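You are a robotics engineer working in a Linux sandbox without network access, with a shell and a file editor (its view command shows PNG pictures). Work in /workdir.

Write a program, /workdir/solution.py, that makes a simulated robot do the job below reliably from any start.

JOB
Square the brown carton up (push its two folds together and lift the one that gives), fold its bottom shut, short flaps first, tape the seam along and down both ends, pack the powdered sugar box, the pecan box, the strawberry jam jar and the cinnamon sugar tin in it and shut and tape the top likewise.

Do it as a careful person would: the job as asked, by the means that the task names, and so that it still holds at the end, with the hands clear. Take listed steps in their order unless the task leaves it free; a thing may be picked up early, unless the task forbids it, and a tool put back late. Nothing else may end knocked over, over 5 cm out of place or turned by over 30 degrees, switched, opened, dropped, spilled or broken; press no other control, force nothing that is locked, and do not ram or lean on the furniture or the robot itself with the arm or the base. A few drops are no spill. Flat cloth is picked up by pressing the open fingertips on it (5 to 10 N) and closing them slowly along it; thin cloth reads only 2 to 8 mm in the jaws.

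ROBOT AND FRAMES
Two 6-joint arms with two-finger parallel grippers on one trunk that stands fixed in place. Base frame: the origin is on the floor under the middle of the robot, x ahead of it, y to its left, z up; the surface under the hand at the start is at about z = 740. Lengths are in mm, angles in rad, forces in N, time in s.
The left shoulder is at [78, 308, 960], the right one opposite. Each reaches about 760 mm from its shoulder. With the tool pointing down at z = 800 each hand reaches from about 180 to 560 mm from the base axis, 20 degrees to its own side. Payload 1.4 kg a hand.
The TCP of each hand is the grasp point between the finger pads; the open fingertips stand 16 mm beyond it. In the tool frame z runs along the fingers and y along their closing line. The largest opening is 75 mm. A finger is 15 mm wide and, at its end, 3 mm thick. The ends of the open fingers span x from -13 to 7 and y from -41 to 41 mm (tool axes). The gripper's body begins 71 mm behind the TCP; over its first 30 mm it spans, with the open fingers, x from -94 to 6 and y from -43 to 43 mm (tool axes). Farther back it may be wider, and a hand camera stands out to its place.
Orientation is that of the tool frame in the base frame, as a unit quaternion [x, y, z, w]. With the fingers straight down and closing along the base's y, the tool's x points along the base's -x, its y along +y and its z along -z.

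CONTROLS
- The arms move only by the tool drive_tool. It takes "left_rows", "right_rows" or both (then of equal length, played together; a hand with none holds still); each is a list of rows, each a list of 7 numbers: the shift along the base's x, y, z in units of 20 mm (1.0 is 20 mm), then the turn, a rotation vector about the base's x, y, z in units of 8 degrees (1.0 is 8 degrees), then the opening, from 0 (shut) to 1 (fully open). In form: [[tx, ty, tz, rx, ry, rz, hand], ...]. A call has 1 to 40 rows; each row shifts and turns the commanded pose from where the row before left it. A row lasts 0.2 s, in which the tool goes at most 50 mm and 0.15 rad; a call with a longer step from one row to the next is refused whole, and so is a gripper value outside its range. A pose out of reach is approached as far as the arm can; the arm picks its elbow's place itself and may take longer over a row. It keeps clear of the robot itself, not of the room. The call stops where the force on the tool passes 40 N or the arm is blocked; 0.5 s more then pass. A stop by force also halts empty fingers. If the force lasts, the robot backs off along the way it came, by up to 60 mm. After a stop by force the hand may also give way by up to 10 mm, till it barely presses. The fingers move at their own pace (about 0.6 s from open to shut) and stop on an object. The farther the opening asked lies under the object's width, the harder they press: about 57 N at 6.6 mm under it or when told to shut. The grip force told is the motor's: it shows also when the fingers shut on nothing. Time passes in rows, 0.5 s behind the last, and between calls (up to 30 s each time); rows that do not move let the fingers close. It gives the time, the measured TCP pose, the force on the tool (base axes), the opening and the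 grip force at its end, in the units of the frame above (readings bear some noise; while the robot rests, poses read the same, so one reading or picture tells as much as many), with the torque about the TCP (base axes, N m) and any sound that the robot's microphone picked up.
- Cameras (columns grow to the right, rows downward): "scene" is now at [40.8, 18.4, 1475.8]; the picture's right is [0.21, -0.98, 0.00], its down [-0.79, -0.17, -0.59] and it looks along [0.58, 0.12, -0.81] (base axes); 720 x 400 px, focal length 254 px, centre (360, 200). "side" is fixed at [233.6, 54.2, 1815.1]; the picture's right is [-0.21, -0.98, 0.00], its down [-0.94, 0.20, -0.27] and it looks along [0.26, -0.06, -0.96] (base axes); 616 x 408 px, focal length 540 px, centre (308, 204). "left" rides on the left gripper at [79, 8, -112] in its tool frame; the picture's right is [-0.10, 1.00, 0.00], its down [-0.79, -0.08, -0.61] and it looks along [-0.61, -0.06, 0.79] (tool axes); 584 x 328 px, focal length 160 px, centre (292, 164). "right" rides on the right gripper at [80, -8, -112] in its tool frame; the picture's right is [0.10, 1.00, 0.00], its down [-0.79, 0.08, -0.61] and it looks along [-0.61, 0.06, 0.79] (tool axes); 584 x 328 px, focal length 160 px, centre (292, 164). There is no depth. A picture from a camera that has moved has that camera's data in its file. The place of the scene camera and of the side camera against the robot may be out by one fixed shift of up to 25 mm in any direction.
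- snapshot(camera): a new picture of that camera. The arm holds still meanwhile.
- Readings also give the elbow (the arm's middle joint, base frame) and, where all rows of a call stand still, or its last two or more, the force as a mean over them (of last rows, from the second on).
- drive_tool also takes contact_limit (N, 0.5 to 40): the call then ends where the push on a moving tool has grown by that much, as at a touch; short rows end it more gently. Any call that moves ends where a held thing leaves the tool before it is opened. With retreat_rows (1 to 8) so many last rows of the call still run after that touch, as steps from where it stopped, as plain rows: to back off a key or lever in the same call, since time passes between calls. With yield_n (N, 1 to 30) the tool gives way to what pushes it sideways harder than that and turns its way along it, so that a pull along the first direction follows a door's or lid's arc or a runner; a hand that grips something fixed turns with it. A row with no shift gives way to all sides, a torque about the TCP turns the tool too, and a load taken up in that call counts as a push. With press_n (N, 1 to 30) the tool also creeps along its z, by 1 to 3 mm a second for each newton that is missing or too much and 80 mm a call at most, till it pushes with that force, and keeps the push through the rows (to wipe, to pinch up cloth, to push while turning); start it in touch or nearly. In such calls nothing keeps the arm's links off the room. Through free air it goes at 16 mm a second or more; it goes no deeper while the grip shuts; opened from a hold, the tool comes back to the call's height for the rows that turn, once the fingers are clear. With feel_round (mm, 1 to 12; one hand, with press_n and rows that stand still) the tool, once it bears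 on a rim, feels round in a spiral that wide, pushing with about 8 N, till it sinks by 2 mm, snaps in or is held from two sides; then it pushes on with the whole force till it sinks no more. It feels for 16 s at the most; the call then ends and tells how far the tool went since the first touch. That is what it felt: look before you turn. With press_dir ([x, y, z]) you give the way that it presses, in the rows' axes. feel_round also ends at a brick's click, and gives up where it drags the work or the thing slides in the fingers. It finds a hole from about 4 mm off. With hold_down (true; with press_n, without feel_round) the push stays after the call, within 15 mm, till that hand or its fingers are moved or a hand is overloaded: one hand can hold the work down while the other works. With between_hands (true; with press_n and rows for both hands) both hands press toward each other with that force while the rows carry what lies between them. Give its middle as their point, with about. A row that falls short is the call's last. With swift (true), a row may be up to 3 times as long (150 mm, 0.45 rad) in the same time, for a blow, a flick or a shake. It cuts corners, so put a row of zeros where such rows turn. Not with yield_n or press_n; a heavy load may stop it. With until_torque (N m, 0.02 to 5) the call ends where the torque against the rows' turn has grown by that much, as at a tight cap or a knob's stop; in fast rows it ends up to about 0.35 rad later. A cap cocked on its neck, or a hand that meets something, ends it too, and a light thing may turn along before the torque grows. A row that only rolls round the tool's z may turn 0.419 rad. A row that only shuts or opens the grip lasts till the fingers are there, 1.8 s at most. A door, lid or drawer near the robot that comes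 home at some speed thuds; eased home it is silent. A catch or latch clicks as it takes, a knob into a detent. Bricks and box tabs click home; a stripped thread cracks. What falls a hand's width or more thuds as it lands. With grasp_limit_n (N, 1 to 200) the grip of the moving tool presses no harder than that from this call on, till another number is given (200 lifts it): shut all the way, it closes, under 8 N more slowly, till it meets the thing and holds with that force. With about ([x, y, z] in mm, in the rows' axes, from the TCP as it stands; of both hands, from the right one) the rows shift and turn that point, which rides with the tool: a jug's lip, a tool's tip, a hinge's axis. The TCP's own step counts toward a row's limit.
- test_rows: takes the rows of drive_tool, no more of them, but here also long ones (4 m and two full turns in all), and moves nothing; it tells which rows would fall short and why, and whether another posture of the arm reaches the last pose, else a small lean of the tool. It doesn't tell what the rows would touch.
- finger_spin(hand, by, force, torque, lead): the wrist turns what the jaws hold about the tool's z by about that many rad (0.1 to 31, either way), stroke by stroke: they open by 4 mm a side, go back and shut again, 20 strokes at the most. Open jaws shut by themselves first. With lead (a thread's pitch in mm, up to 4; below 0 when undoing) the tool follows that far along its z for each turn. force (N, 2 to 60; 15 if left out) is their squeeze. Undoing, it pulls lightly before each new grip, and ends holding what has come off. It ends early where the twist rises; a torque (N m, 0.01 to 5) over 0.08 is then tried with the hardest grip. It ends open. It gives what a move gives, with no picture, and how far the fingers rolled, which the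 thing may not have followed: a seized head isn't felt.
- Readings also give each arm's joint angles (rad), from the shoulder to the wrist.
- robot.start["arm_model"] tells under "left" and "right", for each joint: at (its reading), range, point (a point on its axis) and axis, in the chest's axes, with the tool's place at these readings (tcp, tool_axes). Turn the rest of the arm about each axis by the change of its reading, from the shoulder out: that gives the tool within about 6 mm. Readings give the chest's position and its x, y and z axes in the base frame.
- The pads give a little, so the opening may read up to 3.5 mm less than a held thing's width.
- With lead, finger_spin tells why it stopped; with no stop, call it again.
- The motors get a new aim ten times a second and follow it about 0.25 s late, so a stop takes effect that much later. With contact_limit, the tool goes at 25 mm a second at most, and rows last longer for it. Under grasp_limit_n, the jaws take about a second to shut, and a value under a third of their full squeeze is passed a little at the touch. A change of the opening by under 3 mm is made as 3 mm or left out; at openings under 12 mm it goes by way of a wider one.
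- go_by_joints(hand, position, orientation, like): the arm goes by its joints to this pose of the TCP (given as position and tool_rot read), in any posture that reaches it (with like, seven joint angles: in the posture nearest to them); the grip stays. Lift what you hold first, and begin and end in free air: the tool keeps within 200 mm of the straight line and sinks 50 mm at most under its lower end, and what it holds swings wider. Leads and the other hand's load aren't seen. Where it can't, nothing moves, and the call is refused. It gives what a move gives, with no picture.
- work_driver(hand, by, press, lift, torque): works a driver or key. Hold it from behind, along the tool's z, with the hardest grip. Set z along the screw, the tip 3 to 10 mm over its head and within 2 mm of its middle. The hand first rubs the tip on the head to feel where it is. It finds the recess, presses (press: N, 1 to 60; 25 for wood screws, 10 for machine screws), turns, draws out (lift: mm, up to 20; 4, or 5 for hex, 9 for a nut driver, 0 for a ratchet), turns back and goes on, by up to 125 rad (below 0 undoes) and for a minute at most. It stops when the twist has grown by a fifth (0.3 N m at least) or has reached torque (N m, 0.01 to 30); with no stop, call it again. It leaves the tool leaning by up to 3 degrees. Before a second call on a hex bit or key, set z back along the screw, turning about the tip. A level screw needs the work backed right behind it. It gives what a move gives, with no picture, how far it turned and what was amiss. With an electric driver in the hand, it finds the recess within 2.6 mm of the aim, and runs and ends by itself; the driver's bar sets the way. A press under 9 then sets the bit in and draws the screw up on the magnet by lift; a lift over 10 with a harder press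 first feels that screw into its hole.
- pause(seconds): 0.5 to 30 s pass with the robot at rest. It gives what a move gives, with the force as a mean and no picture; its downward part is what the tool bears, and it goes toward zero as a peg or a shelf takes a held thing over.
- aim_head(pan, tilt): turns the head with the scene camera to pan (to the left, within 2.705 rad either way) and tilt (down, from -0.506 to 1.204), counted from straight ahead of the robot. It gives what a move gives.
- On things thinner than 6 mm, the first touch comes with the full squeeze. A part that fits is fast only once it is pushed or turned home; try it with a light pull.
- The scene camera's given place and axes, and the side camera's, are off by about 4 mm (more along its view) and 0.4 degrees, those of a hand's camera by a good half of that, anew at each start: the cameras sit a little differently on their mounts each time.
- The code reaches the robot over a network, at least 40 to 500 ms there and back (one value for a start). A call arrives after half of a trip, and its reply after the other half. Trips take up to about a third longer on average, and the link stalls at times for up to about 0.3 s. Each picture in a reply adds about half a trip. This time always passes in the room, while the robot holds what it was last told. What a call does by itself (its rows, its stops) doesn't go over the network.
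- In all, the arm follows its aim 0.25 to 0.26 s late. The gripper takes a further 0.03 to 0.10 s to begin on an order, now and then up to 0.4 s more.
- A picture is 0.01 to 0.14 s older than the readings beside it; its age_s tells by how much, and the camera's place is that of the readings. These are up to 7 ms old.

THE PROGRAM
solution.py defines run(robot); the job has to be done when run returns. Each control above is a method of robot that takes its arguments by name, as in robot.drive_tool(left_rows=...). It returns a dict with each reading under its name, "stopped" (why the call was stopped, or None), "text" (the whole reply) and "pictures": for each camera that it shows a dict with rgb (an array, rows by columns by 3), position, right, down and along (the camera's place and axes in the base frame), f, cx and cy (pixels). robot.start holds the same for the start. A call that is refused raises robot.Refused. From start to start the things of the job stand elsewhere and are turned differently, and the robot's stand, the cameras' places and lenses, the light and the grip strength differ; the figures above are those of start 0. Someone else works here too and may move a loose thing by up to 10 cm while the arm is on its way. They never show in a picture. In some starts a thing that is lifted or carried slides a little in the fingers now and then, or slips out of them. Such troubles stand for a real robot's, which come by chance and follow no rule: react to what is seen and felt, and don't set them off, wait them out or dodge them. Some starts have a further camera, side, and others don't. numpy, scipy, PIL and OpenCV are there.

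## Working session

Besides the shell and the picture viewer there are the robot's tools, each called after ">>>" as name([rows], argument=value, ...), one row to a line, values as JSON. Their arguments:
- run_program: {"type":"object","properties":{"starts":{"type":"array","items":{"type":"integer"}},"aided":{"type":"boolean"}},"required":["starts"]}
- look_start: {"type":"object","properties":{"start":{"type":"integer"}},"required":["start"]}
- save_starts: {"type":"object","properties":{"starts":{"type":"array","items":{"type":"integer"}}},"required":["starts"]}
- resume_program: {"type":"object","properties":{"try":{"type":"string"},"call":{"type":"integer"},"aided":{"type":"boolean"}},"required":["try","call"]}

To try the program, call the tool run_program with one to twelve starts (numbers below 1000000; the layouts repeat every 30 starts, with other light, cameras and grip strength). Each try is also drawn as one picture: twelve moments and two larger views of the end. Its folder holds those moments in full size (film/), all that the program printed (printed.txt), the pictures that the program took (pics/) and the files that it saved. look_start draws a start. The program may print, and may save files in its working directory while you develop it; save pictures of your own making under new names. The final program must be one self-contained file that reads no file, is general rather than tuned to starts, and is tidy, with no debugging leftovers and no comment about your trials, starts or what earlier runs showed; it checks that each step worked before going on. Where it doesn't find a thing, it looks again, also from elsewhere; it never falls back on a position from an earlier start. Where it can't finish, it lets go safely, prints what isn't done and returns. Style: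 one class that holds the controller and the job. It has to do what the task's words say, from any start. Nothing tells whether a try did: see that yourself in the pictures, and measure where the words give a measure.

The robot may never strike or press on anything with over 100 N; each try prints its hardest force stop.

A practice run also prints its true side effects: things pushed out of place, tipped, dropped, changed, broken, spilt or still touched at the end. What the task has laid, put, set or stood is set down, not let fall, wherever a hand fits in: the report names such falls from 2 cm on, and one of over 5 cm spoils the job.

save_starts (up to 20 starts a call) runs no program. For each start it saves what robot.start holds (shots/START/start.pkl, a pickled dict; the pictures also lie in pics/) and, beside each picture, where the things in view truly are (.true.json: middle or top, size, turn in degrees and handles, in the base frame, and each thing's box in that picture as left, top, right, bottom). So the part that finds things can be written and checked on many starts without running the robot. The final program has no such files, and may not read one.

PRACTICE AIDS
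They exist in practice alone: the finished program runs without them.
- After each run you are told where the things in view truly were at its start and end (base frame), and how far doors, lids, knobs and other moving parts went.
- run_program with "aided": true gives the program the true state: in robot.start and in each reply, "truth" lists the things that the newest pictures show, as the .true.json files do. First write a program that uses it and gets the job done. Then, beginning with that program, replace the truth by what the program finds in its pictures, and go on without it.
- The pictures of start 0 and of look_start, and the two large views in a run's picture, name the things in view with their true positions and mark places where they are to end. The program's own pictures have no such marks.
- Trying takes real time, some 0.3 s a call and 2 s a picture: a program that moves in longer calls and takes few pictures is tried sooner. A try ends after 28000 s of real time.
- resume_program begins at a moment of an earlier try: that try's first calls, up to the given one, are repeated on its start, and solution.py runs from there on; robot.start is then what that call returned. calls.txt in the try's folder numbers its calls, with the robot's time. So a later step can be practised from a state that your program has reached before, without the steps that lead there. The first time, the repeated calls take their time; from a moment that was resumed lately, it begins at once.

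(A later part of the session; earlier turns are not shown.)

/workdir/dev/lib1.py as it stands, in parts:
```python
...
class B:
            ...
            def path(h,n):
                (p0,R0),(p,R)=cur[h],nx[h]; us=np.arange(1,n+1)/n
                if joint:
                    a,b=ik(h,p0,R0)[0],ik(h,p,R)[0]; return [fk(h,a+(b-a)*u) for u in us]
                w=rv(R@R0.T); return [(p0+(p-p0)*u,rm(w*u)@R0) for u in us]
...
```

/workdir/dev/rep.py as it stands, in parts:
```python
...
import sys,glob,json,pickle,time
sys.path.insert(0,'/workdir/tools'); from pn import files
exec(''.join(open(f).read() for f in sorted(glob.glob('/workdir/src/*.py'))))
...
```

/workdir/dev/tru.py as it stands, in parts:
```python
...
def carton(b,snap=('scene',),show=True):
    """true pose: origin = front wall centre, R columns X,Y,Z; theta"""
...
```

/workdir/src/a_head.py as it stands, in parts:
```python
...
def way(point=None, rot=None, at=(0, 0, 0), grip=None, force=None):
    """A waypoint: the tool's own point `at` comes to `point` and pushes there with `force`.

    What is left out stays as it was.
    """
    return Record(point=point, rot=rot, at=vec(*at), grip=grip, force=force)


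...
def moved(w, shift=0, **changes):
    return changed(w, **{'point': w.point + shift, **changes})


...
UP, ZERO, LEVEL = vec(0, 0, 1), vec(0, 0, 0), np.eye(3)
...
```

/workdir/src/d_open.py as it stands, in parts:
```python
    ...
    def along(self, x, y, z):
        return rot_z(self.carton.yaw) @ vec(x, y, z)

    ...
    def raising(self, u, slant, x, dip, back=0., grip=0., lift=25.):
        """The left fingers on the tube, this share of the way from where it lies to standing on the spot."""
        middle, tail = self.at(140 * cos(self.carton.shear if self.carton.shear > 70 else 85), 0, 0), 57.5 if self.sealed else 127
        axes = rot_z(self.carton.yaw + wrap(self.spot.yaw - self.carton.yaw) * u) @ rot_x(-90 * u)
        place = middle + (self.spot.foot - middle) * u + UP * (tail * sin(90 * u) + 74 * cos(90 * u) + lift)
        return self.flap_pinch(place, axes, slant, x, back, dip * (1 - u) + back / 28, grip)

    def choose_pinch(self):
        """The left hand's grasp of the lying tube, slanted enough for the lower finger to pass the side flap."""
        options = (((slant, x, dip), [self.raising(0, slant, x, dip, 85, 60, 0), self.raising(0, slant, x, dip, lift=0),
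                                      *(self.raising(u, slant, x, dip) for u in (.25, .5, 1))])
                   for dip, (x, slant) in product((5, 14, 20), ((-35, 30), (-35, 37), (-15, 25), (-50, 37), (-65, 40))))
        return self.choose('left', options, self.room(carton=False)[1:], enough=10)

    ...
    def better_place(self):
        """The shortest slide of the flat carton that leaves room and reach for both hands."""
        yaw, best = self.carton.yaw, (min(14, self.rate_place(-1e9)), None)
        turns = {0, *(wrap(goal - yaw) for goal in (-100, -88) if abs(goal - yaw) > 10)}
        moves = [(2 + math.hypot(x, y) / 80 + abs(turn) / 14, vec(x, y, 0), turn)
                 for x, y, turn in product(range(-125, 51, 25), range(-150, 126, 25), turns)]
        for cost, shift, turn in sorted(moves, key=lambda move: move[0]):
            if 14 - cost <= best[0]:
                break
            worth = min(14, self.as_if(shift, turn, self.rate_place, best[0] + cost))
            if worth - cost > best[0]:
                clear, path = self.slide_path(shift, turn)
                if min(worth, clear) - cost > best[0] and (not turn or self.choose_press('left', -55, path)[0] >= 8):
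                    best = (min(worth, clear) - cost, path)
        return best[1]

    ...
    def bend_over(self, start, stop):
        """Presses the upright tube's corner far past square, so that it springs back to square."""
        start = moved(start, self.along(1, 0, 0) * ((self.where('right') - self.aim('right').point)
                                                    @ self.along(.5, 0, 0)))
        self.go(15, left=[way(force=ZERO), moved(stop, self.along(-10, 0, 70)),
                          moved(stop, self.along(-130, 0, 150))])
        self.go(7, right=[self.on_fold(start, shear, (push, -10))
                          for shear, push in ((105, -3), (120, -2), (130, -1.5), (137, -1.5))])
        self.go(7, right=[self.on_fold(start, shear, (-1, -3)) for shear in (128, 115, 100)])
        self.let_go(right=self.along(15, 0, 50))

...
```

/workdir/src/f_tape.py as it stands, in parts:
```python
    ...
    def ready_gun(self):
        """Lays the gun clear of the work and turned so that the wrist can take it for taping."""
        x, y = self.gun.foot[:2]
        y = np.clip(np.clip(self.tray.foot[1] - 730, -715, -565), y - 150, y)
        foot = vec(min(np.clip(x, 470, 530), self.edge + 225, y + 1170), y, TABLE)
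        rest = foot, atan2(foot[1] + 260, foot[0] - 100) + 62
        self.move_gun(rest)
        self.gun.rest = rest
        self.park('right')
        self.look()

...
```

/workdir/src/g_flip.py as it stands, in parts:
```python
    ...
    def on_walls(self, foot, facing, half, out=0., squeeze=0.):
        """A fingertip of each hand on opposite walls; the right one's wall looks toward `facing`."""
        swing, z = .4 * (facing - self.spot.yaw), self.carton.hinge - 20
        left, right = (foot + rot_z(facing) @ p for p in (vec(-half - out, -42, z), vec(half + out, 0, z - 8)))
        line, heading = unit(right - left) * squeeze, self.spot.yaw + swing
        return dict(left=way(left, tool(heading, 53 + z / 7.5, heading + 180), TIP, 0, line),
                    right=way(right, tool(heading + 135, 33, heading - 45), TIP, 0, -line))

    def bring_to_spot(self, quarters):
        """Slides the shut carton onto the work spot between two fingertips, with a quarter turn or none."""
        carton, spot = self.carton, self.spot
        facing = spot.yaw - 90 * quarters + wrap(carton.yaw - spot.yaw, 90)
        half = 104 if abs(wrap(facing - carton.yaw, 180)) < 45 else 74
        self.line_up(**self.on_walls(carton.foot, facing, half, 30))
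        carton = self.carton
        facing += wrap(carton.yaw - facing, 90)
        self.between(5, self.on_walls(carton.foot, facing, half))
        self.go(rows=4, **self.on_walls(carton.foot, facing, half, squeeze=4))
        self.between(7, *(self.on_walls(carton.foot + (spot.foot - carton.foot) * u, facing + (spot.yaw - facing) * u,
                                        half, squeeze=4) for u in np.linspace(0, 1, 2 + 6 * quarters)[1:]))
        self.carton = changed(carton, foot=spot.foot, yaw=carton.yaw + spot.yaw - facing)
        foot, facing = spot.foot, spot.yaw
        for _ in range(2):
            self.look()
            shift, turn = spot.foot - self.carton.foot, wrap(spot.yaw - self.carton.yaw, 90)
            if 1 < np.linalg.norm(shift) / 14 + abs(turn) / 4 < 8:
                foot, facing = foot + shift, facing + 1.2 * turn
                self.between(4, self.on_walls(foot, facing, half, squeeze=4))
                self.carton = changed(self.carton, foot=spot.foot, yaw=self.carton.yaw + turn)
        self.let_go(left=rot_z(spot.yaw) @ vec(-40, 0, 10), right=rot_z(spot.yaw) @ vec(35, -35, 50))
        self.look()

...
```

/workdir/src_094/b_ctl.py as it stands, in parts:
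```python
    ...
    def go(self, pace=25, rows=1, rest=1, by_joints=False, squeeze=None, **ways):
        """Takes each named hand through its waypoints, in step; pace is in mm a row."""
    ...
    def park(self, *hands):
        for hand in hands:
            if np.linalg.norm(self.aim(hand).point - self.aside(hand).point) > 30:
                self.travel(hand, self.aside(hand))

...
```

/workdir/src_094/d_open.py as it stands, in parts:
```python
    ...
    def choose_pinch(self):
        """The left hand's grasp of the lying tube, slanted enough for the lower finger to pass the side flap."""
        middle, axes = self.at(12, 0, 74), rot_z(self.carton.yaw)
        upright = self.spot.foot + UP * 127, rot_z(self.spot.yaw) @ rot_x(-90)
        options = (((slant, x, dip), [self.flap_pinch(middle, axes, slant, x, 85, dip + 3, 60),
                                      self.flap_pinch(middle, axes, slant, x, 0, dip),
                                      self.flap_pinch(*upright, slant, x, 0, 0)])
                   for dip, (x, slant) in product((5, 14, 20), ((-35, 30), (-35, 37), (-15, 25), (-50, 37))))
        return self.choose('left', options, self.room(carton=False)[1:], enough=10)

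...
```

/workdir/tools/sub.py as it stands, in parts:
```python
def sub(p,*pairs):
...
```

```bash
cd /workdir && cat > /tmp/e7.py <<'EOF'
import sys; sys.path.insert(0,'/workdir/tools')
from sub import sub
sub('d_open.py',("(self.spot.foot - middle) * u + UP","(self.spot.foot - middle) * u ** .7 + UP"),
 ("for goal in (-100, -88) if abs(goal - yaw) > 10","for goal in (-103, -88) if abs(goal - yaw) > 8"),
 ("(-50, 37), (-65, 40))))","(-50, 37))))"))
sub('g_flip.py',("swing, z = .4 * (facing","swing, z = .32 * (facing"),("self.on_walls(carton.foot, facing, half, 30))","self.on_walls(carton.foot, facing, half, 26))"))
EOF
python3 /tmp/e7.py; (python3 dev/dry.py $(seq 0 14) > /tmp/a1 & python3 dev/dry.py $(seq 15 29) > /tmp/a2; wait); cat /tmp/a1 /tmp/a2 | cut -c1-230;  python3 dev/dry.py 13 | grep -n "take_ends"
```

```text
0  gun [ 509. -625.] stop 15 tube [ 429. -265.] -102 edge 284 push 0 12  10s
1  gun [ 485. -565.] stop 15 tube [ 504. -114.] -103 edge 288 push 0 11 bend_over.l.ik=-6 square_upT.l.ik=-0 12s
2  gun [ 466. -675.] stop 14 tube [ 414. -321.] -99 edge 241 push 35 9  9s
3  gun [ 530. -574.] stop 18 tube [ 445. -111.] -83 edge 331 push 60 9  11s
4  gun [ 490. -680.] stop 16 tube [ 396. -300.] -88 edge 287 push 90 8 pick^.r.room3=1 12s
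5  gun [ 496. -565.] stop 18 tube [ 414. -198.] -88 edge 281 push 90 8  11s
6  gun [ 530. -604.] stop 20 tube [ 439. -141.] -88 edge 326 push 60 9 pick^.l.room3=0 12s
7  gun [ 530. -565.] stop 15 tube [ 580. -137.] -103 edge 339 push 0 12 bend_over.l.ik=-6 square_upT.l.ik=-1 11s
8  gun [ 492. -668.] stop 19 tube [ 431. -316.] -108 edge 277 push 0 11  10s
9  gun [ 455. -715.] stop 3 tube [ 462. -318.] -119 edge 282 push 0 12 skim.l.ik=1 carry.l.ik=1 bend_over.l.ik=2 12s
10  gun [ 459. -587.] stop 26 tube [ 451. -147.] -108 edge 234 push 0 12  10s
11  gun [ 495. -598.] stop 20 tube [ 420. -210.] -90 edge 275 push 60 9  10s
12  gun [ 455. -715.] stop 16 tube [ 396. -342.] -103 edge 276 push 35 10  11s
13  gun [ 461. -565.] stop 15 tube [ 404. -111.] -104 edge 236 push 60 9 take_ends^.r.room9=-2 10s
14  gun [ 459. -565.] stop 18 tube [ 405. -114.] -103 edge 234 push 60 9 take_ends^.r.room9=-2 10s
15  gun [ 525. -645.] stop 19 tube [ 441. -280.] -90 edge 337 push 35 10  11s
16  gun [ 456. -565.] stop 15 tube [ 428. -101.] -103 edge 231 push 35 9 take_ends^.r.room9=-2 11s
17  gun [ 530. -634.] stop 26 tube [ 458. -262.] -88 edge 332 push 35 10  12s
18  gun [ 482. -688.] stop 15 tube [ 392. -295.] -98 edge 284 push 60 9  10s
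19  gun [ 498. -565.] stop 22 tube [ 495. -154.] -103 edge 283 push 0 12  10s
20  gun [ 455. -715.] stop 12 tube [ 408. -337.] -103 edge 274 push 35 10 slide_flat.l.ik=3 15s
21  gun [ 447. -593.] stop 23 tube [ 431. -176.] -103 edge 222 push 0 10  11s
22  gun [ 492. -648.] stop 16 tube [ 470. -290.] -97 edge 277 push 0 12  10s
23  gun [ 455. -715.] stop 6 tube [ 407. -368.] -109 edge 286 push 0 11  10s
24  gun [ 455. -715.] stop 11 tube [ 401. -349.] -103 edge 277 push 35 10  10s
25  gun [ 460. -654.] stop 26 tube [ 411. -289.] -103 edge 235 push 35 10  10s
26  gun [ 529. -634.] stop 16 tube [ 495. -273.] -103 edge 335 push 0 12  10s
27  gun [ 530. -609.] stop 15 tube [ 473. -261.] -103 edge 333 push 0 11  11s
28  gun [ 462. -701.] stop 19 tube [ 405. -325.] -103 edge 237 push 35 10  10s
29  gun [ 530. -565.] stop 17 tube [474. -74.] -74 edge 329 push 60 7  11s
183:   take_ends:2T n25 l ik 40 room2 -4;
184:   take_ends:2T n4 r ik 33 room9 42;
185:   take_ends:3 n4 l ik 37 room2 -6; r ik 38 room9 -2;
186:   take_ends:4 n1 l ik 37 room2 9; r ik 43 room9 -2;
187:   take_ends:5 n6 l ik 37 room2 11; r ik 45 room9 -0;
188:   take_ends:6 n6 l ik 37 carton 19; r ik 50 carton 7;
```

```bash
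cd /workdir && cat > /tmp/e8.py <<'EOF'
import sys; sys.path.insert(0,'/workdir/tools')
from sub import sub
sub('f_tape.py',("-715, -565)","-715, -595)"))
sub('d_open.py',("""        self.go(15, left=[way(force=ZERO), moved(stop, self.along(-10, 0, 70)),
                          moved(stop, self.along(-130, 0, 150))])
""","""        self.go(15, left=[way(force=ZERO), moved(stop, self.along(-10, 0, 70))])
        self.carton.shear = 88
        self.park('left')
"""))
EOF
python3 /tmp/e8.py; (python3 dev/dry.py 1 7 13 14 > /tmp/a1 & python3 dev/dry.py 16 19 29 5 > /tmp/a2; wait); cat /tmp/a1 /tmp/a2 | cut -c1-230; cp -r src src_095; tools/mk2.sh "bad=4"
```

```text
1  gun [ 485. -595.] stop 15 tube [ 504. -114.] -103 edge 288 push 0 11  12s
7  gun [ 530. -577.] stop 18 tube [ 455. -187.] -92 edge 339 push 35 10  11s
13  gun [ 461. -595.] stop 15 tube [ 404. -111.] -104 edge 236 push 60 9  10s
14  gun [ 459. -595.] stop 18 tube [ 405. -114.] -103 edge 234 push 60 9  10s
16  gun [ 456. -595.] stop 15 tube [ 428. -101.] -103 edge 231 push 35 9  11s
19  gun [ 498. -595.] stop 22 tube [ 495. -154.] -103 edge 283 push 0 12  10s
29  gun [ 530. -595.] stop 16 tube [499. -99.] -74 edge 329 push 60 9  11s
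5  gun [ 496. -595.] stop 18 tube [ 439. -198.] -88 edge 281 push 60 9  11s
```

>>> run_program(starts=[54,69,77,34,37,43], aided=true)

```text
start 54: the program ran to its end; ended at 1996 s after 1058 calls; force stops 1, the hardest at 40 N; side effects: none; picture: runs/095_start54/film.png
truly, at the start (base frame, mm): brown carton middle [451.0, -249.0, 742.0], turned -92.0 degrees; powdered sugar box middle [354.0, -7.0, 762.0], turned -30.0 degrees; brown carton inside top [401.0, -247.0, 813.0], turned -92.0 degrees; pecan box middle [437.0, -56.0, 760.0], turned -30.0 degrees; strawberry jam jar middle [404.0, 77.0, 766.0], turned -30.0 degrees; cinnamon sugar tin middle [487.0, 29.0, 764.0], turned -30.0 degrees; brown carton left bottom flap middle [364.0, -216.0, 748.0], turned to 0.0 degrees (shut 90.0, open 0.0); brown carton front bottom flap middle [359.0, -246.0, 742.0], turned to 0.0 degrees (shut 90.0, open 0.0); brown carton left wall middle [452.0, -219.0, 748.0], turned to 2.0 degrees (shut 90.0, open 0.0); brown carton back bottom flap middle [355.0, -386.0, 751.0], turned to 0.0 degrees (shut 90.0, open 0.0); brown carton back wall middle [447.0, -389.0, 751.0], turned to 178.0 degrees (shut 90.0, open 0.0); yellow napkin middle [486.0, 499.0, 764.0], its own corners [[453.0, 529.0, 741.0], [474.0, 381.0, 745.0], [515.0, 525.0, 799.0], [494.0, 623.0, 729.0]], 22% lying open; brown carton left top flap middle [539.0, -221.0, 748.0], turned to 0.0 degrees (shut 90.0, open 0.0); brown carton front top flap middle [542.0, -251.0, 742.0], turned to 0.0 degrees (shut 90.0, open 0.0); brown carton back top flap middle [538.0, -391.0, 751.0], turned to 0.0 degrees (shut 90.0, open 0.0); toppings tray middle [420.0, 10.0, 746.0], turned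 -30.0 degrees
truly, at the end (base frame, mm): brown carton middle [476.0, -230.0, 798.0], turned -62.0 degrees; powdered sugar box middle [406.0, -330.0, 765.0], turned -154.0 degrees; brown carton inside top [413.0, -264.0, 748.0], turned -62.0 degrees; pecan box middle [358.0, -248.0, 763.0], turned 31.0 degrees; strawberry jam jar middle [436.0, -274.0, 768.0], turned -56.0 degrees; cinnamon sugar tin middle [414.0, -226.0, 767.0], turned 142.0 degrees; brown carton back top flap middle [383.0, -285.0, 853.0], turned to 89.7 degrees (shut 90.0, open 0.0); brown carton right top flap middle [445.0, -325.0, 849.0], turned to 89.7 degrees (shut 90.0, open 0.0); brown carton back wall middle [352.0, -302.0, 797.0], turned to 91.8 degrees (shut 90.0, open 0.0); brown carton right wall middle [463.0, -356.0, 798.0], turned to 88.2 degrees (shut 90.0, open 0.0); brown carton front top flap middle [445.0, -247.0, 853.0], turned to 89.9 degrees (shut 90.0, open 0.0); brown carton left top flap middle [384.0, -208.0, 849.0], turned to 89.7 degrees (shut 90.0, open 0.0); yellow napkin middle [486.0, 499.0, 764.0], its own corners [[453.0, 529.0, 741.0], [474.0, 381.0, 745.0], [515.0, 525.0, 799.0], [494.0, 623.0, 729.0]], 22% lying open; brown carton back bottom flap middle [383.0, -285.0, 742.0], turned to 89.9 degrees (shut 90.0, open 0.0); brown carton left wall middle [366.0, -177.0, 798.0], turned to 88.2 degrees (shut 90.0, open 0.0); brown carton front bottom flap middle [445.0, -247.0, 742.0], turned to 89.9 degrees (shut 90.0, open 0.0)
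truly, parts that move: brown carton left bottom flap turns from 90 (shut) to 0 (open) degrees: 0 at the start, 0 to 158 on the way, 89.7 at the end; brown carton front bottom flap turns from 90 (shut) to 0 (open) degrees: 0 at the start, -1 to 90.3 on the way, 89.9 at the end; brown carton left wall turns from 90 (shut) to 0 (open) degrees: 2 at the start, 2 to 135 on the way, 88.2 at the end; brown carton back bottom flap turns from 90 (shut) to 0 (open) degrees: 0 at the start, -2.9 to 90.4 on the way, 89.9 at the end; brown carton back wall turns from 90 (shut) to 0 (open) degrees: 178 at the start, 45 to 178 on the way, 91.8 at the end; brown carton left top flap turns from 90 (shut) to 0 (open) degrees: 0 at the start, -1.9 to 149.5 on the way, 89.7 at the end; brown carton front top flap turns from 90 (shut) to 0 (open) degrees: 0 at the start, -1.5 to 90.3 on the way, 89.9 at the end; brown carton back top flap turns from 90 (shut) to 0 (open) degrees: 0 at the start, -2.5 to 90.4 on the way, 89.7 at the end
Trouble with "square the carton up": stopped in row 25 (left hand): the force on the tool passed its limit at 40 N 
Trouble with "lay the tape gun ready": the tape gun is not where it was
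Trouble with "put the tape gun back": the tape gun is not where it was
Trouble with "lay the tape gun ready": the tape gun is not where it was
Trouble with "lay the tape gun ready": the tape gun is not where it was
fith@0 meha@5 lata@17 sqca@36! fica@51 lata@52! fica@59 lata@61 sqca@83 stca@154 fosh@187 fosh@202 folo@217 tabo@290 tabo@334 tabo@451 tuca@455 path@477 path@500 path@531 path@552 path@586 path@643 path@666 fosh@695 fosh@712 folo@729 tato@803 tato@851 tato@985 tato@1031 puta@1035! fica@1042 lata@1043! fica@1050 lata@1051! end@1058 real 1207s cpu 107 | c 414,-266,58 yaw -62 th 92

start 69: the program ran to its end; ended at 321 s after 155 calls; force stops 1, the hardest at 40 N; side effects: none; picture: runs/095_start69/film.png
truly, at the start (base frame, mm): brown carton middle [487.0, -318.0, 742.0], turned -119.0 degrees; powdered sugar box middle [396.0, 40.0, 762.0], turned -67.0 degrees; brown carton inside top [444.0, -294.0, 813.0], turned -119.0 degrees; pecan box middle [434.0, -48.0, 760.0], turned -67.0 degrees; strawberry jam jar middle [486.0, 78.0, 766.0], turned -67.0 degrees; cinnamon sugar tin middle [524.0, -10.0, 764.0], turned -67.0 degrees; brown carton front bottom flap middle [407.0, -274.0, 742.0], turned to 0.0 degrees (shut 90.0, open 0.0); brown carton back bottom flap middle [340.0, -397.0, 751.0], turned to 0.0 degrees (shut 90.0, open 0.0); brown carton left bottom flap middle [425.0, -249.0, 748.0], turned to 0.0 degrees (shut 90.0, open 0.0); yellow napkin middle [486.0, 449.0, 764.0], its own corners [[453.0, 479.0, 741.0], [474.0, 331.0, 745.0], [515.0, 475.0, 799.0], [494.0, 573.0, 729.0]], 22% lying open; brown carton back wall middle [420.0, -441.0, 751.0], turned to 178.0 degrees (shut 90.0, open 0.0); brown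 carton left wall middle [502.0, -291.0, 748.0], turned to 2.0 degrees (shut 90.0, open 0.0); brown carton left top flap middle [578.0, -334.0, 748.0], turned to 0.0 degrees (shut 90.0, open 0.0); brown carton front top flap middle [567.0, -362.0, 742.0], turned to 0.0 degrees (shut 90.0, open 0.0); brown carton back top flap middle [500.0, -484.0, 751.0], turned to 0.0 degrees (shut 90.0, open 0.0); toppings tray middle [459.0, 15.0, 746.0], turned -67.0 degrees
truly, at the end (base frame, mm): brown carton middle [474.0, -277.0, 742.0], turned -122.0 degrees; powdered sugar box middle [396.0, 40.0, 762.0], turned -67.0 degrees; brown carton inside top [432.0, -251.0, 813.0], turned -122.0 degrees; pecan box middle [434.0, -48.0, 760.0], turned -67.0 degrees; strawberry jam jar middle [486.0, 78.0, 766.0], turned -67.0 degrees; cinnamon sugar tin middle [524.0, -10.0, 764.0], turned -67.0 degrees; brown carton back wall middle [400.0, -395.0, 751.0], turned to 178.0 degrees (shut 90.0, open 0.0); brown carton back bottom flap middle [322.0, -347.0, 750.0], turned to 0.1 degrees (shut 90.0, open 0.0); yellow napkin middle [486.0, 449.0, 764.0], its own corners [[453.0, 479.0, 741.0], [474.0, 331.0, 745.0], [515.0, 475.0, 799.0], [494.0, 573.0, 729.0]], 22% lying open; brown carton back top flap middle [477.0, -444.0, 750.0], turned to 0.1 degrees (shut 90.0, open 0.0); brown carton front bottom flap middle [397.0, -228.0, 742.0], turned to 0.0 degrees (shut 90.0, open 0.0); brown carton left wall middle [490.0, -252.0, 748.0], turned to 2.0 degrees (shut 90.0, open 0.0); brown carton front top flap middle [551.0, -326.0, 742.0], turned to 0.1 degrees (shut 90.0, open 0.0); brown carton left bottom flap middle [416.0, -205.0, 748.0], turned to 0.2 degrees (shut 90.0, open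 0.0); red tape gun middle [437.0, -718.0, 769.0], turned 9.0 degrees; brown carton left top flap middle [564.0, -298.0, 748.0], turned to 0.0 degrees (shut 90.0, open 0.0)
truly, parts that move: brown carton front bottom flap turns from 90 (shut) to 0 (open) degrees: 0 at the start, 0 to 0.1 on the way, 0 at the end; brown carton back bottom flap turns from 90 (shut) to 0 (open) degrees: 0 at the start, 0 to 0.1 on the way, 0.1 at the end; brown carton left bottom flap turns from 90 (shut) to 0 (open) degrees: 0 at the start, 0 to 0.3 on the way, 0.2 at the end; brown carton back wall turns from 90 (shut) to 0 (open) degrees: 178 at the start, 174.2 to 178 on the way, 178 at the end; brown carton left wall turns from 90 (shut) to 0 (open) degrees: 2 at the start, 2 to 5.8 on the way, 2 at the end; brown carton left top flap turns from 90 (shut) to 0 (open) degrees: 0 at the start, 0 to 0 on the way, 0 at the end; brown carton front top flap turns from 90 (shut) to 0 (open) degrees: 0 at the start, 0 to 0.1 on the way, 0.1 at the end; brown carton back top flap turns from 90 (shut) to 0 (open) degrees: 0 at the start, 0 to 0.1 on the way, 0.1 at the end
Trouble with "square the carton up": stopped in row 10 (left hand): the arm was blocked (hand on something outside); the commanded pose is now the measured one
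Trouble with "square the carton up": stopped in row 11 (left hand): the force on the tool passed its limit at 40 N 
Trouble with "lay the tape gun ready": the tape gun is not where it was
Trouble with "lay the tape gun ready": the tape gun is not where it was
Trouble with "lay the tape gun ready": the tape gun is not where it was
fith@0 meha@5 lata@17 sqca@38! fica@102 sqca@104! fica@131 lata@132! fica@139 lata@140! fica@147 lata@148! end@155 real 167s cpu 21 | c 437,-336,6 yaw -122 th 2

start 77: the program ran to its end; ended at 1846 s after 967 calls; force stops 0; side effects: none; picture: runs/095_start77/film.png
truly, at the start (base frame, mm): brown carton middle [508.0, -287.0, 742.0], turned -74.0 degrees; powdered sugar box middle [598.0, 160.0, 762.0], turned -116.0 degrees; brown carton inside top [460.0, -301.0, 813.0], turned -74.0 degrees; pecan box middle [556.0, 74.0, 760.0], turned -116.0 degrees; strawberry jam jar middle [686.0, 117.0, 766.0], turned -116.0 degrees; cinnamon sugar tin middle [644.0, 31.0, 764.0], turned -116.0 degrees; brown carton left bottom flap middle [416.0, -283.0, 748.0], turned to 0.0 degrees (shut 90.0, open 0.0); brown carton front bottom flap middle [420.0, -313.0, 742.0], turned to 0.0 degrees (shut 90.0, open 0.0); brown carton left wall middle [500.0, -258.0, 748.0], turned to 2.0 degrees (shut 90.0, open 0.0); brown carton back bottom flap middle [459.0, -447.0, 751.0], turned to 0.0 degrees (shut 90.0, open 0.0); yellow napkin middle [536.0, 449.0, 764.0], its own corners [[503.0, 479.0, 741.0], [524.0, 331.0, 745.0], [565.0, 475.0, 799.0], [544.0, 573.0, 729.0]], 22% lying open; brown carton back wall middle [547.0, -422.0, 751.0], turned to 178.0 degrees (shut 90.0, open 0.0); brown carton left top flap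 middle [584.0, -234.0, 748.0], turned to 0.0 degrees (shut 90.0, open 0.0); brown carton front top flap middle [596.0, -262.0, 742.0], turned to 0.0 degrees (shut 90.0, open 0.0); brown carton back top flap middle [634.0, -397.0, 751.0], turned to 0.0 degrees (shut 90.0, open 0.0)
truly, at the end (base frame, mm): brown carton middle [496.0, -186.0, 797.0], turned -60.0 degrees; powdered sugar box middle [418.0, -280.0, 765.0], turned -150.0 degrees; brown carton inside top [434.0, -221.0, 748.0], turned -60.0 degrees; pecan box middle [385.0, -208.0, 763.0], turned 31.0 degrees; strawberry jam jar middle [463.0, -233.0, 768.0], turned -119.0 degrees; cinnamon sugar tin middle [435.0, -188.0, 767.0], turned 60.0 degrees; brown carton back top flap middle [405.0, -243.0, 853.0], turned to 89.8 degrees (shut 90.0, open 0.0); brown carton right top flap middle [466.0, -281.0, 849.0], turned to 89.7 degrees (shut 90.0, open 0.0); brown carton back wall middle [374.0, -261.0, 797.0], turned to 92.2 degrees (shut 90.0, open 0.0); brown carton right wall middle [485.0, -312.0, 797.0], turned to 87.8 degrees (shut 90.0, open 0.0); brown carton front top flap middle [465.0, -203.0, 853.0], turned to 90.0 degrees (shut 90.0, open 0.0); yellow napkin middle [536.0, 449.0, 764.0], its own corners [[503.0, 479.0, 741.0], [524.0, 331.0, 745.0], [565.0, 475.0, 799.0], [544.0, 573.0, 729.0]], 22% lying open; brown carton left top flap middle [403.0, -165.0, 849.0], turned to 89.7 degrees (shut 90.0, open 0.0); brown carton back bottom flap middle [405.0, -243.0, 742.0], turned to 90.0 degrees (shut 90.0, open 0.0); red tape gun middle [511.0, -633.0, 769.0], turned 8.0 degrees; brown carton left wall middle [384.0, -135.0, 797.0], turned to 87.8 degrees (shut 90.0, open 0.0)
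truly, parts that move: brown carton left bottom flap turns from 90 (shut) to 0 (open) degrees: 0 at the start, -0.1 to 157.2 on the way, 89.7 at the end; brown carton front bottom flap turns from 90 (shut) to 0 (open) degrees: 0 at the start, -0.2 to 90.3 on the way, 89.9 at the end; brown carton left wall turns from 90 (shut) to 0 (open) degrees: 2 at the start, 2 to 135 on the way, 87.8 at the end; brown carton back bottom flap turns from 90 (shut) to 0 (open) degrees: 0 at the start, -5.1 to 90.4 on the way, 90 at the end; brown carton back wall turns from 90 (shut) to 0 (open) degrees: 178 at the start, 45 to 178 on the way, 92.2 at the end; brown carton left top flap turns from 90 (shut) to 0 (open) degrees: 0 at the start, -2.1 to 146.6 on the way, 89.7 at the end; brown carton front top flap turns from 90 (shut) to 0 (open) degrees: 0 at the start, -2 to 90.3 on the way, 90 at the end; brown carton back top flap turns from 90 (shut) to 0 (open) degrees: 0 at the start, -6.3 to 90.4 on the way, 89.8 at the end
Trouble with "pack the things": the strawberry jam jar is not where it was
Trouble with "pack the things": the strawberry jam jar has been moved
Trouble with "pack the things": the cinnamon sugar tin is not where it was
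The carton is packed, and taped at both ends.
fith@0 meha@5 lata@17 sqca@31 stca@101 fosh@123 fosh@138 folo@151 tabo@238 tabo@279 tabo@369 tuca@373 path@393 path@432 path@460 path@481 path@512! fica@522 path@523 path@549! fica@556 path@557 path@579 path@607! fica@638 path@639 path@664 fosh@690 fosh@704 folo@718 tato@800 tato@844 tato@937 puta@941 end@967 real 1110s cpu 101 | c 435,-223,57 yaw -60 th 92

start 34: the program ran to its end; ended at 267 s after 135 calls; force stops 1, the hardest at 40 N; side effects: none; picture: runs/095_start34/film.png
truly, at the start (base frame, mm): brown carton middle [471.0, -225.0, 742.0], turned -74.0 degrees; powdered sugar box middle [432.0, 3.0, 762.0], turned -3.0 degrees; brown carton inside top [423.0, -239.0, 813.0], turned -74.0 degrees; pecan box middle [528.0, -2.0, 760.0], turned -3.0 degrees; strawberry jam jar middle [437.0, 101.0, 766.0], turned -3.0 degrees; cinnamon sugar tin middle [533.0, 96.0, 764.0], turned -3.0 degrees; brown carton left bottom flap middle [379.0, -220.0, 748.0], turned to 0.0 degrees (shut 90.0, open 0.0); brown carton front bottom flap middle [383.0, -250.0, 742.0], turned to 0.0 degrees (shut 90.0, open 0.0); yellow napkin middle [486.0, 449.0, 764.0], its own corners [[453.0, 479.0, 741.0], [474.0, 331.0, 745.0], [515.0, 475.0, 799.0], [494.0, 573.0, 729.0]], 22% lying open; brown carton left wall middle [463.0, -196.0, 748.0], turned to 2.0 degrees (shut 90.0, open 0.0); brown carton back bottom flap middle [421.0, -385.0, 751.0], turned to 0.0 degrees (shut 90.0, open 0.0); brown carton back wall middle [509.0, -360.0, 751.0], turned to 178.0 degrees (shut 90.0, open 0.0); brown carton left top flap middle [547.0, -172.0, 748.0], turned to 0.0 degrees (shut 90.0, open 0.0);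 brown carton front top flap middle [559.0, -200.0, 742.0], turned to 0.0 degrees (shut 90.0, open 0.0); brown carton back top flap middle [597.0, -335.0, 751.0], turned to 0.0 degrees (shut 90.0, open 0.0); toppings tray middle [483.0, 49.0, 746.0], turned -3.0 degrees
truly, at the end (base frame, mm): brown carton middle [388.0, -302.0, 742.0], turned -89.0 degrees; powdered sugar box middle [432.0, 3.0, 762.0], turned -3.0 degrees; brown carton inside top [338.0, -303.0, 813.0], turned -89.0 degrees; pecan box middle [528.0, -2.0, 760.0], turned -3.0 degrees; strawberry jam jar middle [437.0, 101.0, 766.0], turned -3.0 degrees; cinnamon sugar tin middle [533.0, 96.0, 764.0], turned -3.0 degrees; brown carton back bottom flap middle [297.0, -315.0, 885.0], turned to 0.0 degrees (shut 90.0, open 0.0); brown carton back wall middle [388.0, -314.0, 885.0], turned to 94.7 degrees (shut 90.0, open 0.0); brown carton right bottom flap middle [303.0, -411.0, 813.0], turned to -0.0 degrees (shut 90.0, open 0.0); brown carton right wall middle [390.0, -410.0, 813.0], turned to 85.3 degrees (shut 90.0, open 0.0); brown carton back top flap middle [480.0, -312.0, 885.0], turned to 0.0 degrees (shut 90.0, open 0.0); brown carton right top flap middle [477.0, -408.0, 813.0], turned to -0.0 degrees (shut 90.0, open 0.0); yellow napkin middle [486.0, 449.0, 764.0], its own corners [[453.0, 479.0, 741.0], [474.0, 331.0, 745.0], [515.0, 475.0, 799.0], [494.0, 573.0, 729.0]], 22% lying open; brown carton front bottom flap middle [297.0, -304.0, 742.0], turned to 0.1 degrees (shut 90.0, open 0.0); brown carton left bottom flap middle [299.0, -208.0, 814.0], turned to 0.0 degrees (shut 90.0, open 0.0); brown carton left wall middle [386.0, -206.0, 814.0], turned to 85.3 degrees (shut 90.0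, open 0.0)
truly, parts that move: brown carton left bottom flap turns from 90 (shut) to 0 (open) degrees: 0 at the start, 0 to 0 on the way, 0 at the end; brown carton front bottom flap turns from 90 (shut) to 0 (open) degrees: 0 at the start, 0 to 0.1 on the way, 0.1 at the end; brown carton left wall turns from 90 (shut) to 0 (open) degrees: 2 at the start, 2 to 135 on the way, 85.3 at the end; brown carton back bottom flap turns from 90 (shut) to 0 (open) degrees: 0 at the start, 0 to 0 on the way, 0 at the end; brown carton back wall turns from 90 (shut) to 0 (open) degrees: 178 at the start, 45 to 178 on the way, 94.7 at the end; brown carton left top flap turns from 90 (shut) to 0 (open) degrees: 0 at the start, 0 to 0 on the way, 0 at the end; brown carton front top flap turns from 90 (shut) to 0 (open) degrees: 0 at the start, 0 to 0.1 on the way, 0.1 at the end; brown carton back top flap turns from 90 (shut) to 0 (open) degrees: 0 at the start, 0 to 0 on the way, 0 at the end
Trouble with "stand the carton up": a pose is out of reach
Trouble with "lay the tape gun ready": the tape gun is not where it was
Trouble with "lay the tape gun ready": the tape gun is not where it was
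Trouble with "lay the tape gun ready": stopped in row 27 (right hand): the force on the tool passed its limit at 40 N 
Trouble with "lay the tape gun ready": the tape gun is not where it was
fith@0 meha@5 lata@17 sqca@37 stca@97! fica@106 lata@107! fica@114 lata@115! fica@122 lata@124! fica@127 lata@128! end@135 real 150s cpu 19 | c 388,-308,73 yaw -89 th 85

start 37: the program crashed; ended at 1419 s after 680 calls; force stops 0; side effects: none; picture: runs/095_start37/film.png
truly, at the start (base frame, mm): brown carton middle [530.0, -87.0, 742.0], turned -92.0 degrees; powdered sugar box middle [538.0, 199.0, 762.0], turned 151.0 degrees; brown carton inside top [481.0, -85.0, 813.0], turned -92.0 degrees; pecan box middle [454.0, 245.0, 760.0], turned 151.0 degrees; strawberry jam jar middle [491.0, 113.0, 766.0], turned 151.0 degrees; cinnamon sugar tin middle [407.0, 159.0, 764.0], turned 151.0 degrees; brown carton front bottom flap middle [439.0, -83.0, 742.0], turned to 0.0 degrees (shut 90.0, open 0.0); brown carton left bottom flap middle [444.0, -53.0, 748.0], turned to 0.0 degrees (shut 90.0, open 0.0); brown carton back bottom flap middle [433.0, -223.0, 751.0], turned to 0.0 degrees (shut 90.0, open 0.0); yellow napkin middle [536.0, 599.0, 764.0], its own corners [[503.0, 629.0, 741.0], [524.0, 481.0, 745.0], [565.0, 625.0, 799.0], [544.0, 723.0, 729.0]], 22% lying open; brown carton left wall middle [531.0, -57.0, 748.0], turned to 2.0 degrees (shut 90.0, open 0.0); brown carton back wall middle [524.0, -226.0, 751.0], turned to 178.0 degrees (shut 90.0, open 0.0); toppings tray middle [473.0, 180.0, 746.0], turned 151.0 degrees
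truly, at the end (base frame, mm): brown carton middle [383.0, -265.0, 797.0], turned 116.0 degrees; powdered sugar box middle [458.0, -170.0, 765.0], turned 24.0 degrees; brown carton inside top [447.0, -233.0, 748.0], turned 116.0 degrees; pecan box middle [496.0, -255.0, 763.0], turned 27.0 degrees; strawberry jam jar middle [416.0, -223.0, 768.0], turned 47.0 degrees; cinnamon sugar tin middle [444.0, -268.0, 767.0], turned -141.0 degrees; red tape gun middle [801.0, -557.0, 767.0], turned 59.0 degrees; brown carton left wall middle [491.0, -323.0, 797.0], turned to 87.9 degrees (shut 90.0, open 0.0); yellow napkin middle [536.0, 599.0, 764.0], its own corners [[503.0, 629.0, 741.0], [524.0, 481.0, 745.0], [565.0, 625.0, 799.0], [544.0, 723.0, 729.0]], 22% lying open; brown carton left top flap middle [474.0, -291.0, 850.0], turned to 88.5 degrees (shut 90.0, open 0.0); brown carton left bottom flap middle [474.0, -291.0, 745.0], turned to 89.7 degrees (shut 90.0, open 0.0); toppings tray middle [473.0, 180.0, 746.0], turned 151.0 degrees; brown carton front bottom flap middle [415.0, -249.0, 742.0], turned to 90.0 degrees (shut 90.0, open 0.0); brown carton front top flap middle [408.0, -252.0, 874.0], turned to 53.1 degrees (shut 90.0, open 0.0)
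truly, parts that move: brown carton front bottom flap turns from 90 (shut) to 0 (open) degrees: 0 at the start, -3 to 90.3 on the way, 90 at the end; brown carton left bottom flap turns from 90 (shut) to 0 (open) degrees: 0 at the start, 0 to 154.7 on the way, 89.7 at the end; brown carton back bottom flap turns from 90 (shut) to 0 (open) degrees: 0 at the start, -2 to 90.4 on the way, 90 at the end; brown carton left wall turns from 90 (shut) to 0 (open) degrees: 2 at the start, 2 to 135 on the way, 87.9 at the end; brown carton back wall turns from 90 (shut) to 0 (open) degrees: 178 at the start, 45 to 178 on the way, 92.1 at the end; brown carton back top flap turns from 90 (shut) to 0 (open) degrees: 0 at the start, -3.4 to 90.3 on the way, 53.1 at the end; brown carton front top flap turns from 90 (shut) to 0 (open) degrees: 0 at the start, -1.7 to 90.4 on the way, 53.1 at the end; brown carton left top flap turns from 90 (shut) to 0 (open) degrees: 0 at the start, 0 to 143.6 on the way, 88.5 at the end
ol; the commanded pose is now the measured one
Trouble with "pack the things": the right hand has lost what it held
Trouble with "fold the long top flaps": the tape gun is not where it was
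fith@0 meha@5 lata@17 sqca@35 stca@76 fosh@97 fosh@114 folo@127 tabo@207 tabo@249! fica@347 tabo@349 tuca@352 path@373 path@395 path@418 path@438! fica@452 path@454 path@482 path@503 path@531 path@575 fosh@599 fosh@614 folo@629! fica@677 lata@678 end@680 real 825s cpu 56 | c 447,-231,57 yaw -64 th 92 fT=53 lT=88
Traceback (most recent call last):
  File "solution.py", line 2200, in look_at
    try: d = super().look_at(thing, hand)
             ~~~~~~~~~~~~~~~^^^^^^^^^^^^^
  File "solution.py", line 1028, in look_at
    self.settle(hand)
    ~~~~~~~~~~~^^^^^^
  File "solution.py", line 453, in settle
    self.play(plan, 2, None)
    ~~~~~~~~~^^^^^^^^^^^^^^^
  File "solution.py", line 432, in play
    raise Trouble(stop.split('(the')[0] or 'a pose is out of reach')
<run_path>.Trouble: a pose is out of reach

During handling of the above exception, another exception occurred:

Traceback (most recent call last):
  File "solution.py", line 2231, in run
    def run(robot): Dev(robot).work()
                    ~~~~~~~~~~~~~~~^^
  File "solution.py", line 2227, in work
    try: super().work()
         ~~~~~~~~~~~~^^
  File "solution.py", line 2087, in work
    self.take_step(name, step)
    ~~~~~~~~~~~~~~^^^^^^^^^^^^
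  File "solution.py", line 2224, in take_step
    super().take_step(name, step); s.mark()
    ~~~~~~~~~~~~~~~~~^^^^^^^^^^^^
  File "solution.py", line 2062, in take_step
    step()
    ~~~~^^
  File "solution.py", line 1658, in ready_gun
    self.move_gun(rest)
    ~~~~~~~~~~~~~^^^^^^
  File "solution.py", line 1649, in move_gun
    self.take_gun(MOVING_HOLD, 30)
    ~~~~~~~~~~~~~^^^^^^^^^^^^^^^^^
  File "solution.py", line 1609, in take_gun
    self.look_at(gun, 'right')
    ~~~~~~~~~~~~^^^^^^^^^^^^^^
  File "solution.py", line 2201, in look_at
    finally: e = s.thing_err(thing); s.log(f'  #{s.n} look_at {thing.name[:5]} {hand[0]}{100 * s.fits[hand].share:.0f}/{s.fits[hand].points} d{I(s.where(hand) - b)}', I(e) if e else '')
                                                                                               ~~~~~~^^^^^^
KeyError: 'right'

start 43: the program ran to its end; ended at 1695 s after 891 calls; force stops 0; side effects: none; picture: runs/095_start43/film.png
truly, at the start (base frame, mm): brown carton middle [404.0, -111.0, 742.0], turned -104.0 degrees; powdered sugar box middle [419.0, 269.0, 762.0], turned -179.0 degrees; brown carton inside top [356.0, -98.0, 813.0], turned -104.0 degrees; pecan box middle [323.0, 267.0, 760.0], turned -179.0 degrees; strawberry jam jar middle [420.0, 171.0, 766.0], turned -179.0 degrees; cinnamon sugar tin middle [324.0, 169.0, 764.0], turned -179.0 degrees; toppings tray middle [372.0, 220.0, 746.0], turned -179.0 degrees; brown carton front bottom flap middle [315.0, -88.0, 742.0], turned to 0.0 degrees (shut 90.0, open 0.0); brown carton left bottom flap middle [326.0, -60.0, 748.0], turned to 0.0 degrees (shut 90.0, open 0.0); brown carton back bottom flap middle [281.0, -224.0, 751.0], turned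 to 0.0 degrees (shut 90.0, open 0.0); brown carton left wall middle [411.0, -81.0, 748.0], turned to 2.0 degrees (shut 90.0, open 0.0); brown carton back wall middle [369.0, -246.0, 751.0], turned to 178.0 degrees (shut 90.0, open 0.0); brown carton left top flap middle [496.0, -103.0, 748.0], turned to 0.0 degrees (shut 90.0, open 0.0); brown carton front top flap middle [492.0, -133.0, 742.0], turned to 0.0 degrees (shut 90.0, open 0.0); brown carton back top flap middle [458.0, -269.0, 751.0], turned to 0.0 degrees (shut 90.0, open 0.0); carton leaflet middle [704.0, -110.0, 873.0], turned -90.0 degrees
truly, at the end (base frame, mm): brown carton middle [491.0, -187.0, 797.0], turned -61.0 degrees; powdered sugar box middle [418.0, -291.0, 765.0], turned 33.0 degrees; pecan box middle [380.0, -203.0, 763.0], turned -152.0 degrees; strawberry jam jar middle [463.0, -246.0, 769.0], turned -140.0 degrees; cinnamon sugar tin middle [435.0, -197.0, 776.0], turned 69.0 degrees; brown carton back top flap middle [399.0, -244.0, 853.0], turned to 89.8 degrees (shut 90.0, open 0.0); brown carton right top flap middle [460.0, -283.0, 849.0], turned to 89.7 degrees (shut 90.0, open 0.0); red tape gun middle [410.0, -542.0, 769.0], turned 22.0 degrees; brown carton back wall middle [368.0, -262.0, 797.0], turned to 92.8 degrees (shut 90.0, open 0.0); brown carton right wall middle [478.0, -313.0, 797.0], turned to 87.2 degrees (shut 90.0, open 0.0); yellow napkin middle [436.0, 599.0, 764.0], its own corners [[403.0, 629.0, 741.0], [424.0, 481.0, 745.0], [465.0, 625.0, 799.0], [444.0, 723.0, 729.0]], 22% lying open; brown carton front top flap middle [459.0, -204.0, 853.0], turned to 90.0 degrees (shut 90.0, open 0.0); brown carton left top flap middle [399.0, -165.0, 849.0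], turned to 89.7 degrees (shut 90.0, open 0.0); brown carton back bottom flap middle [399.0, -244.0, 742.0], turned to 90.0 degrees (shut 90.0, open 0.0); toppings tray middle [372.0, 220.0, 746.0], turned -179.0 degrees; brown carton left wall middle [380.0, -135.0, 797.0], turned to 87.2 degrees (shut 90.0, open 0.0)
truly, parts that move: brown carton front bottom flap turns from 90 (shut) to 0 (open) degrees: 0 at the start, -0.9 to 90.3 on the way, 90 at the end; brown carton left bottom flap turns from 90 (shut) to 0 (open) degrees: 0 at the start, -0.1 to 156 on the way, 89.7 at the end; brown carton back bottom flap turns from 90 (shut) to 0 (open) degrees: 0 at the start, -1.5 to 90.4 on the way, 90 at the end; brown carton left wall turns from 90 (shut) to 0 (open) degrees: 2 at the start, 2 to 135 on the way, 87.2 at the end; brown carton back wall turns from 90 (shut) to 0 (open) degrees: 178 at the start, 45 to 178 on the way, 92.8 at the end; brown carton left top flap turns from 90 (shut) to 0 (open) degrees: 0 at the start, -0.9 to 149.8 on the way, 89.7 at the end; brown carton front top flap turns from 90 (shut) to 0 (open) degrees: 0 at the start, -1.1 to 90.3 on the way, 90 at the end; brown carton back top flap turns from 90 (shut) to 0 (open) degrees: 0 at the start, -5.7 to 90.4 on the way, 89.8 at the end
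Trouble with "pack the things": the right hand has lost what it held
The carton is packed, and taped at both ends.
fith@0 meha@5 lata@17 sqca@35 stca@60 fosh@94 fosh@109 folo@124 tabo@210 tabo@253 tabo@376 tuca@396 path@417 path@438 path@463 path@483 path@514 path@534! fica@552 path@553 path@582 path@604 fosh@631 fosh@646 folo@662 tato@734 tato@778 tato@866 puta@870 end@891 real 1062s cpu 101 | c 429,-224,57 yaw -61 th 93
```

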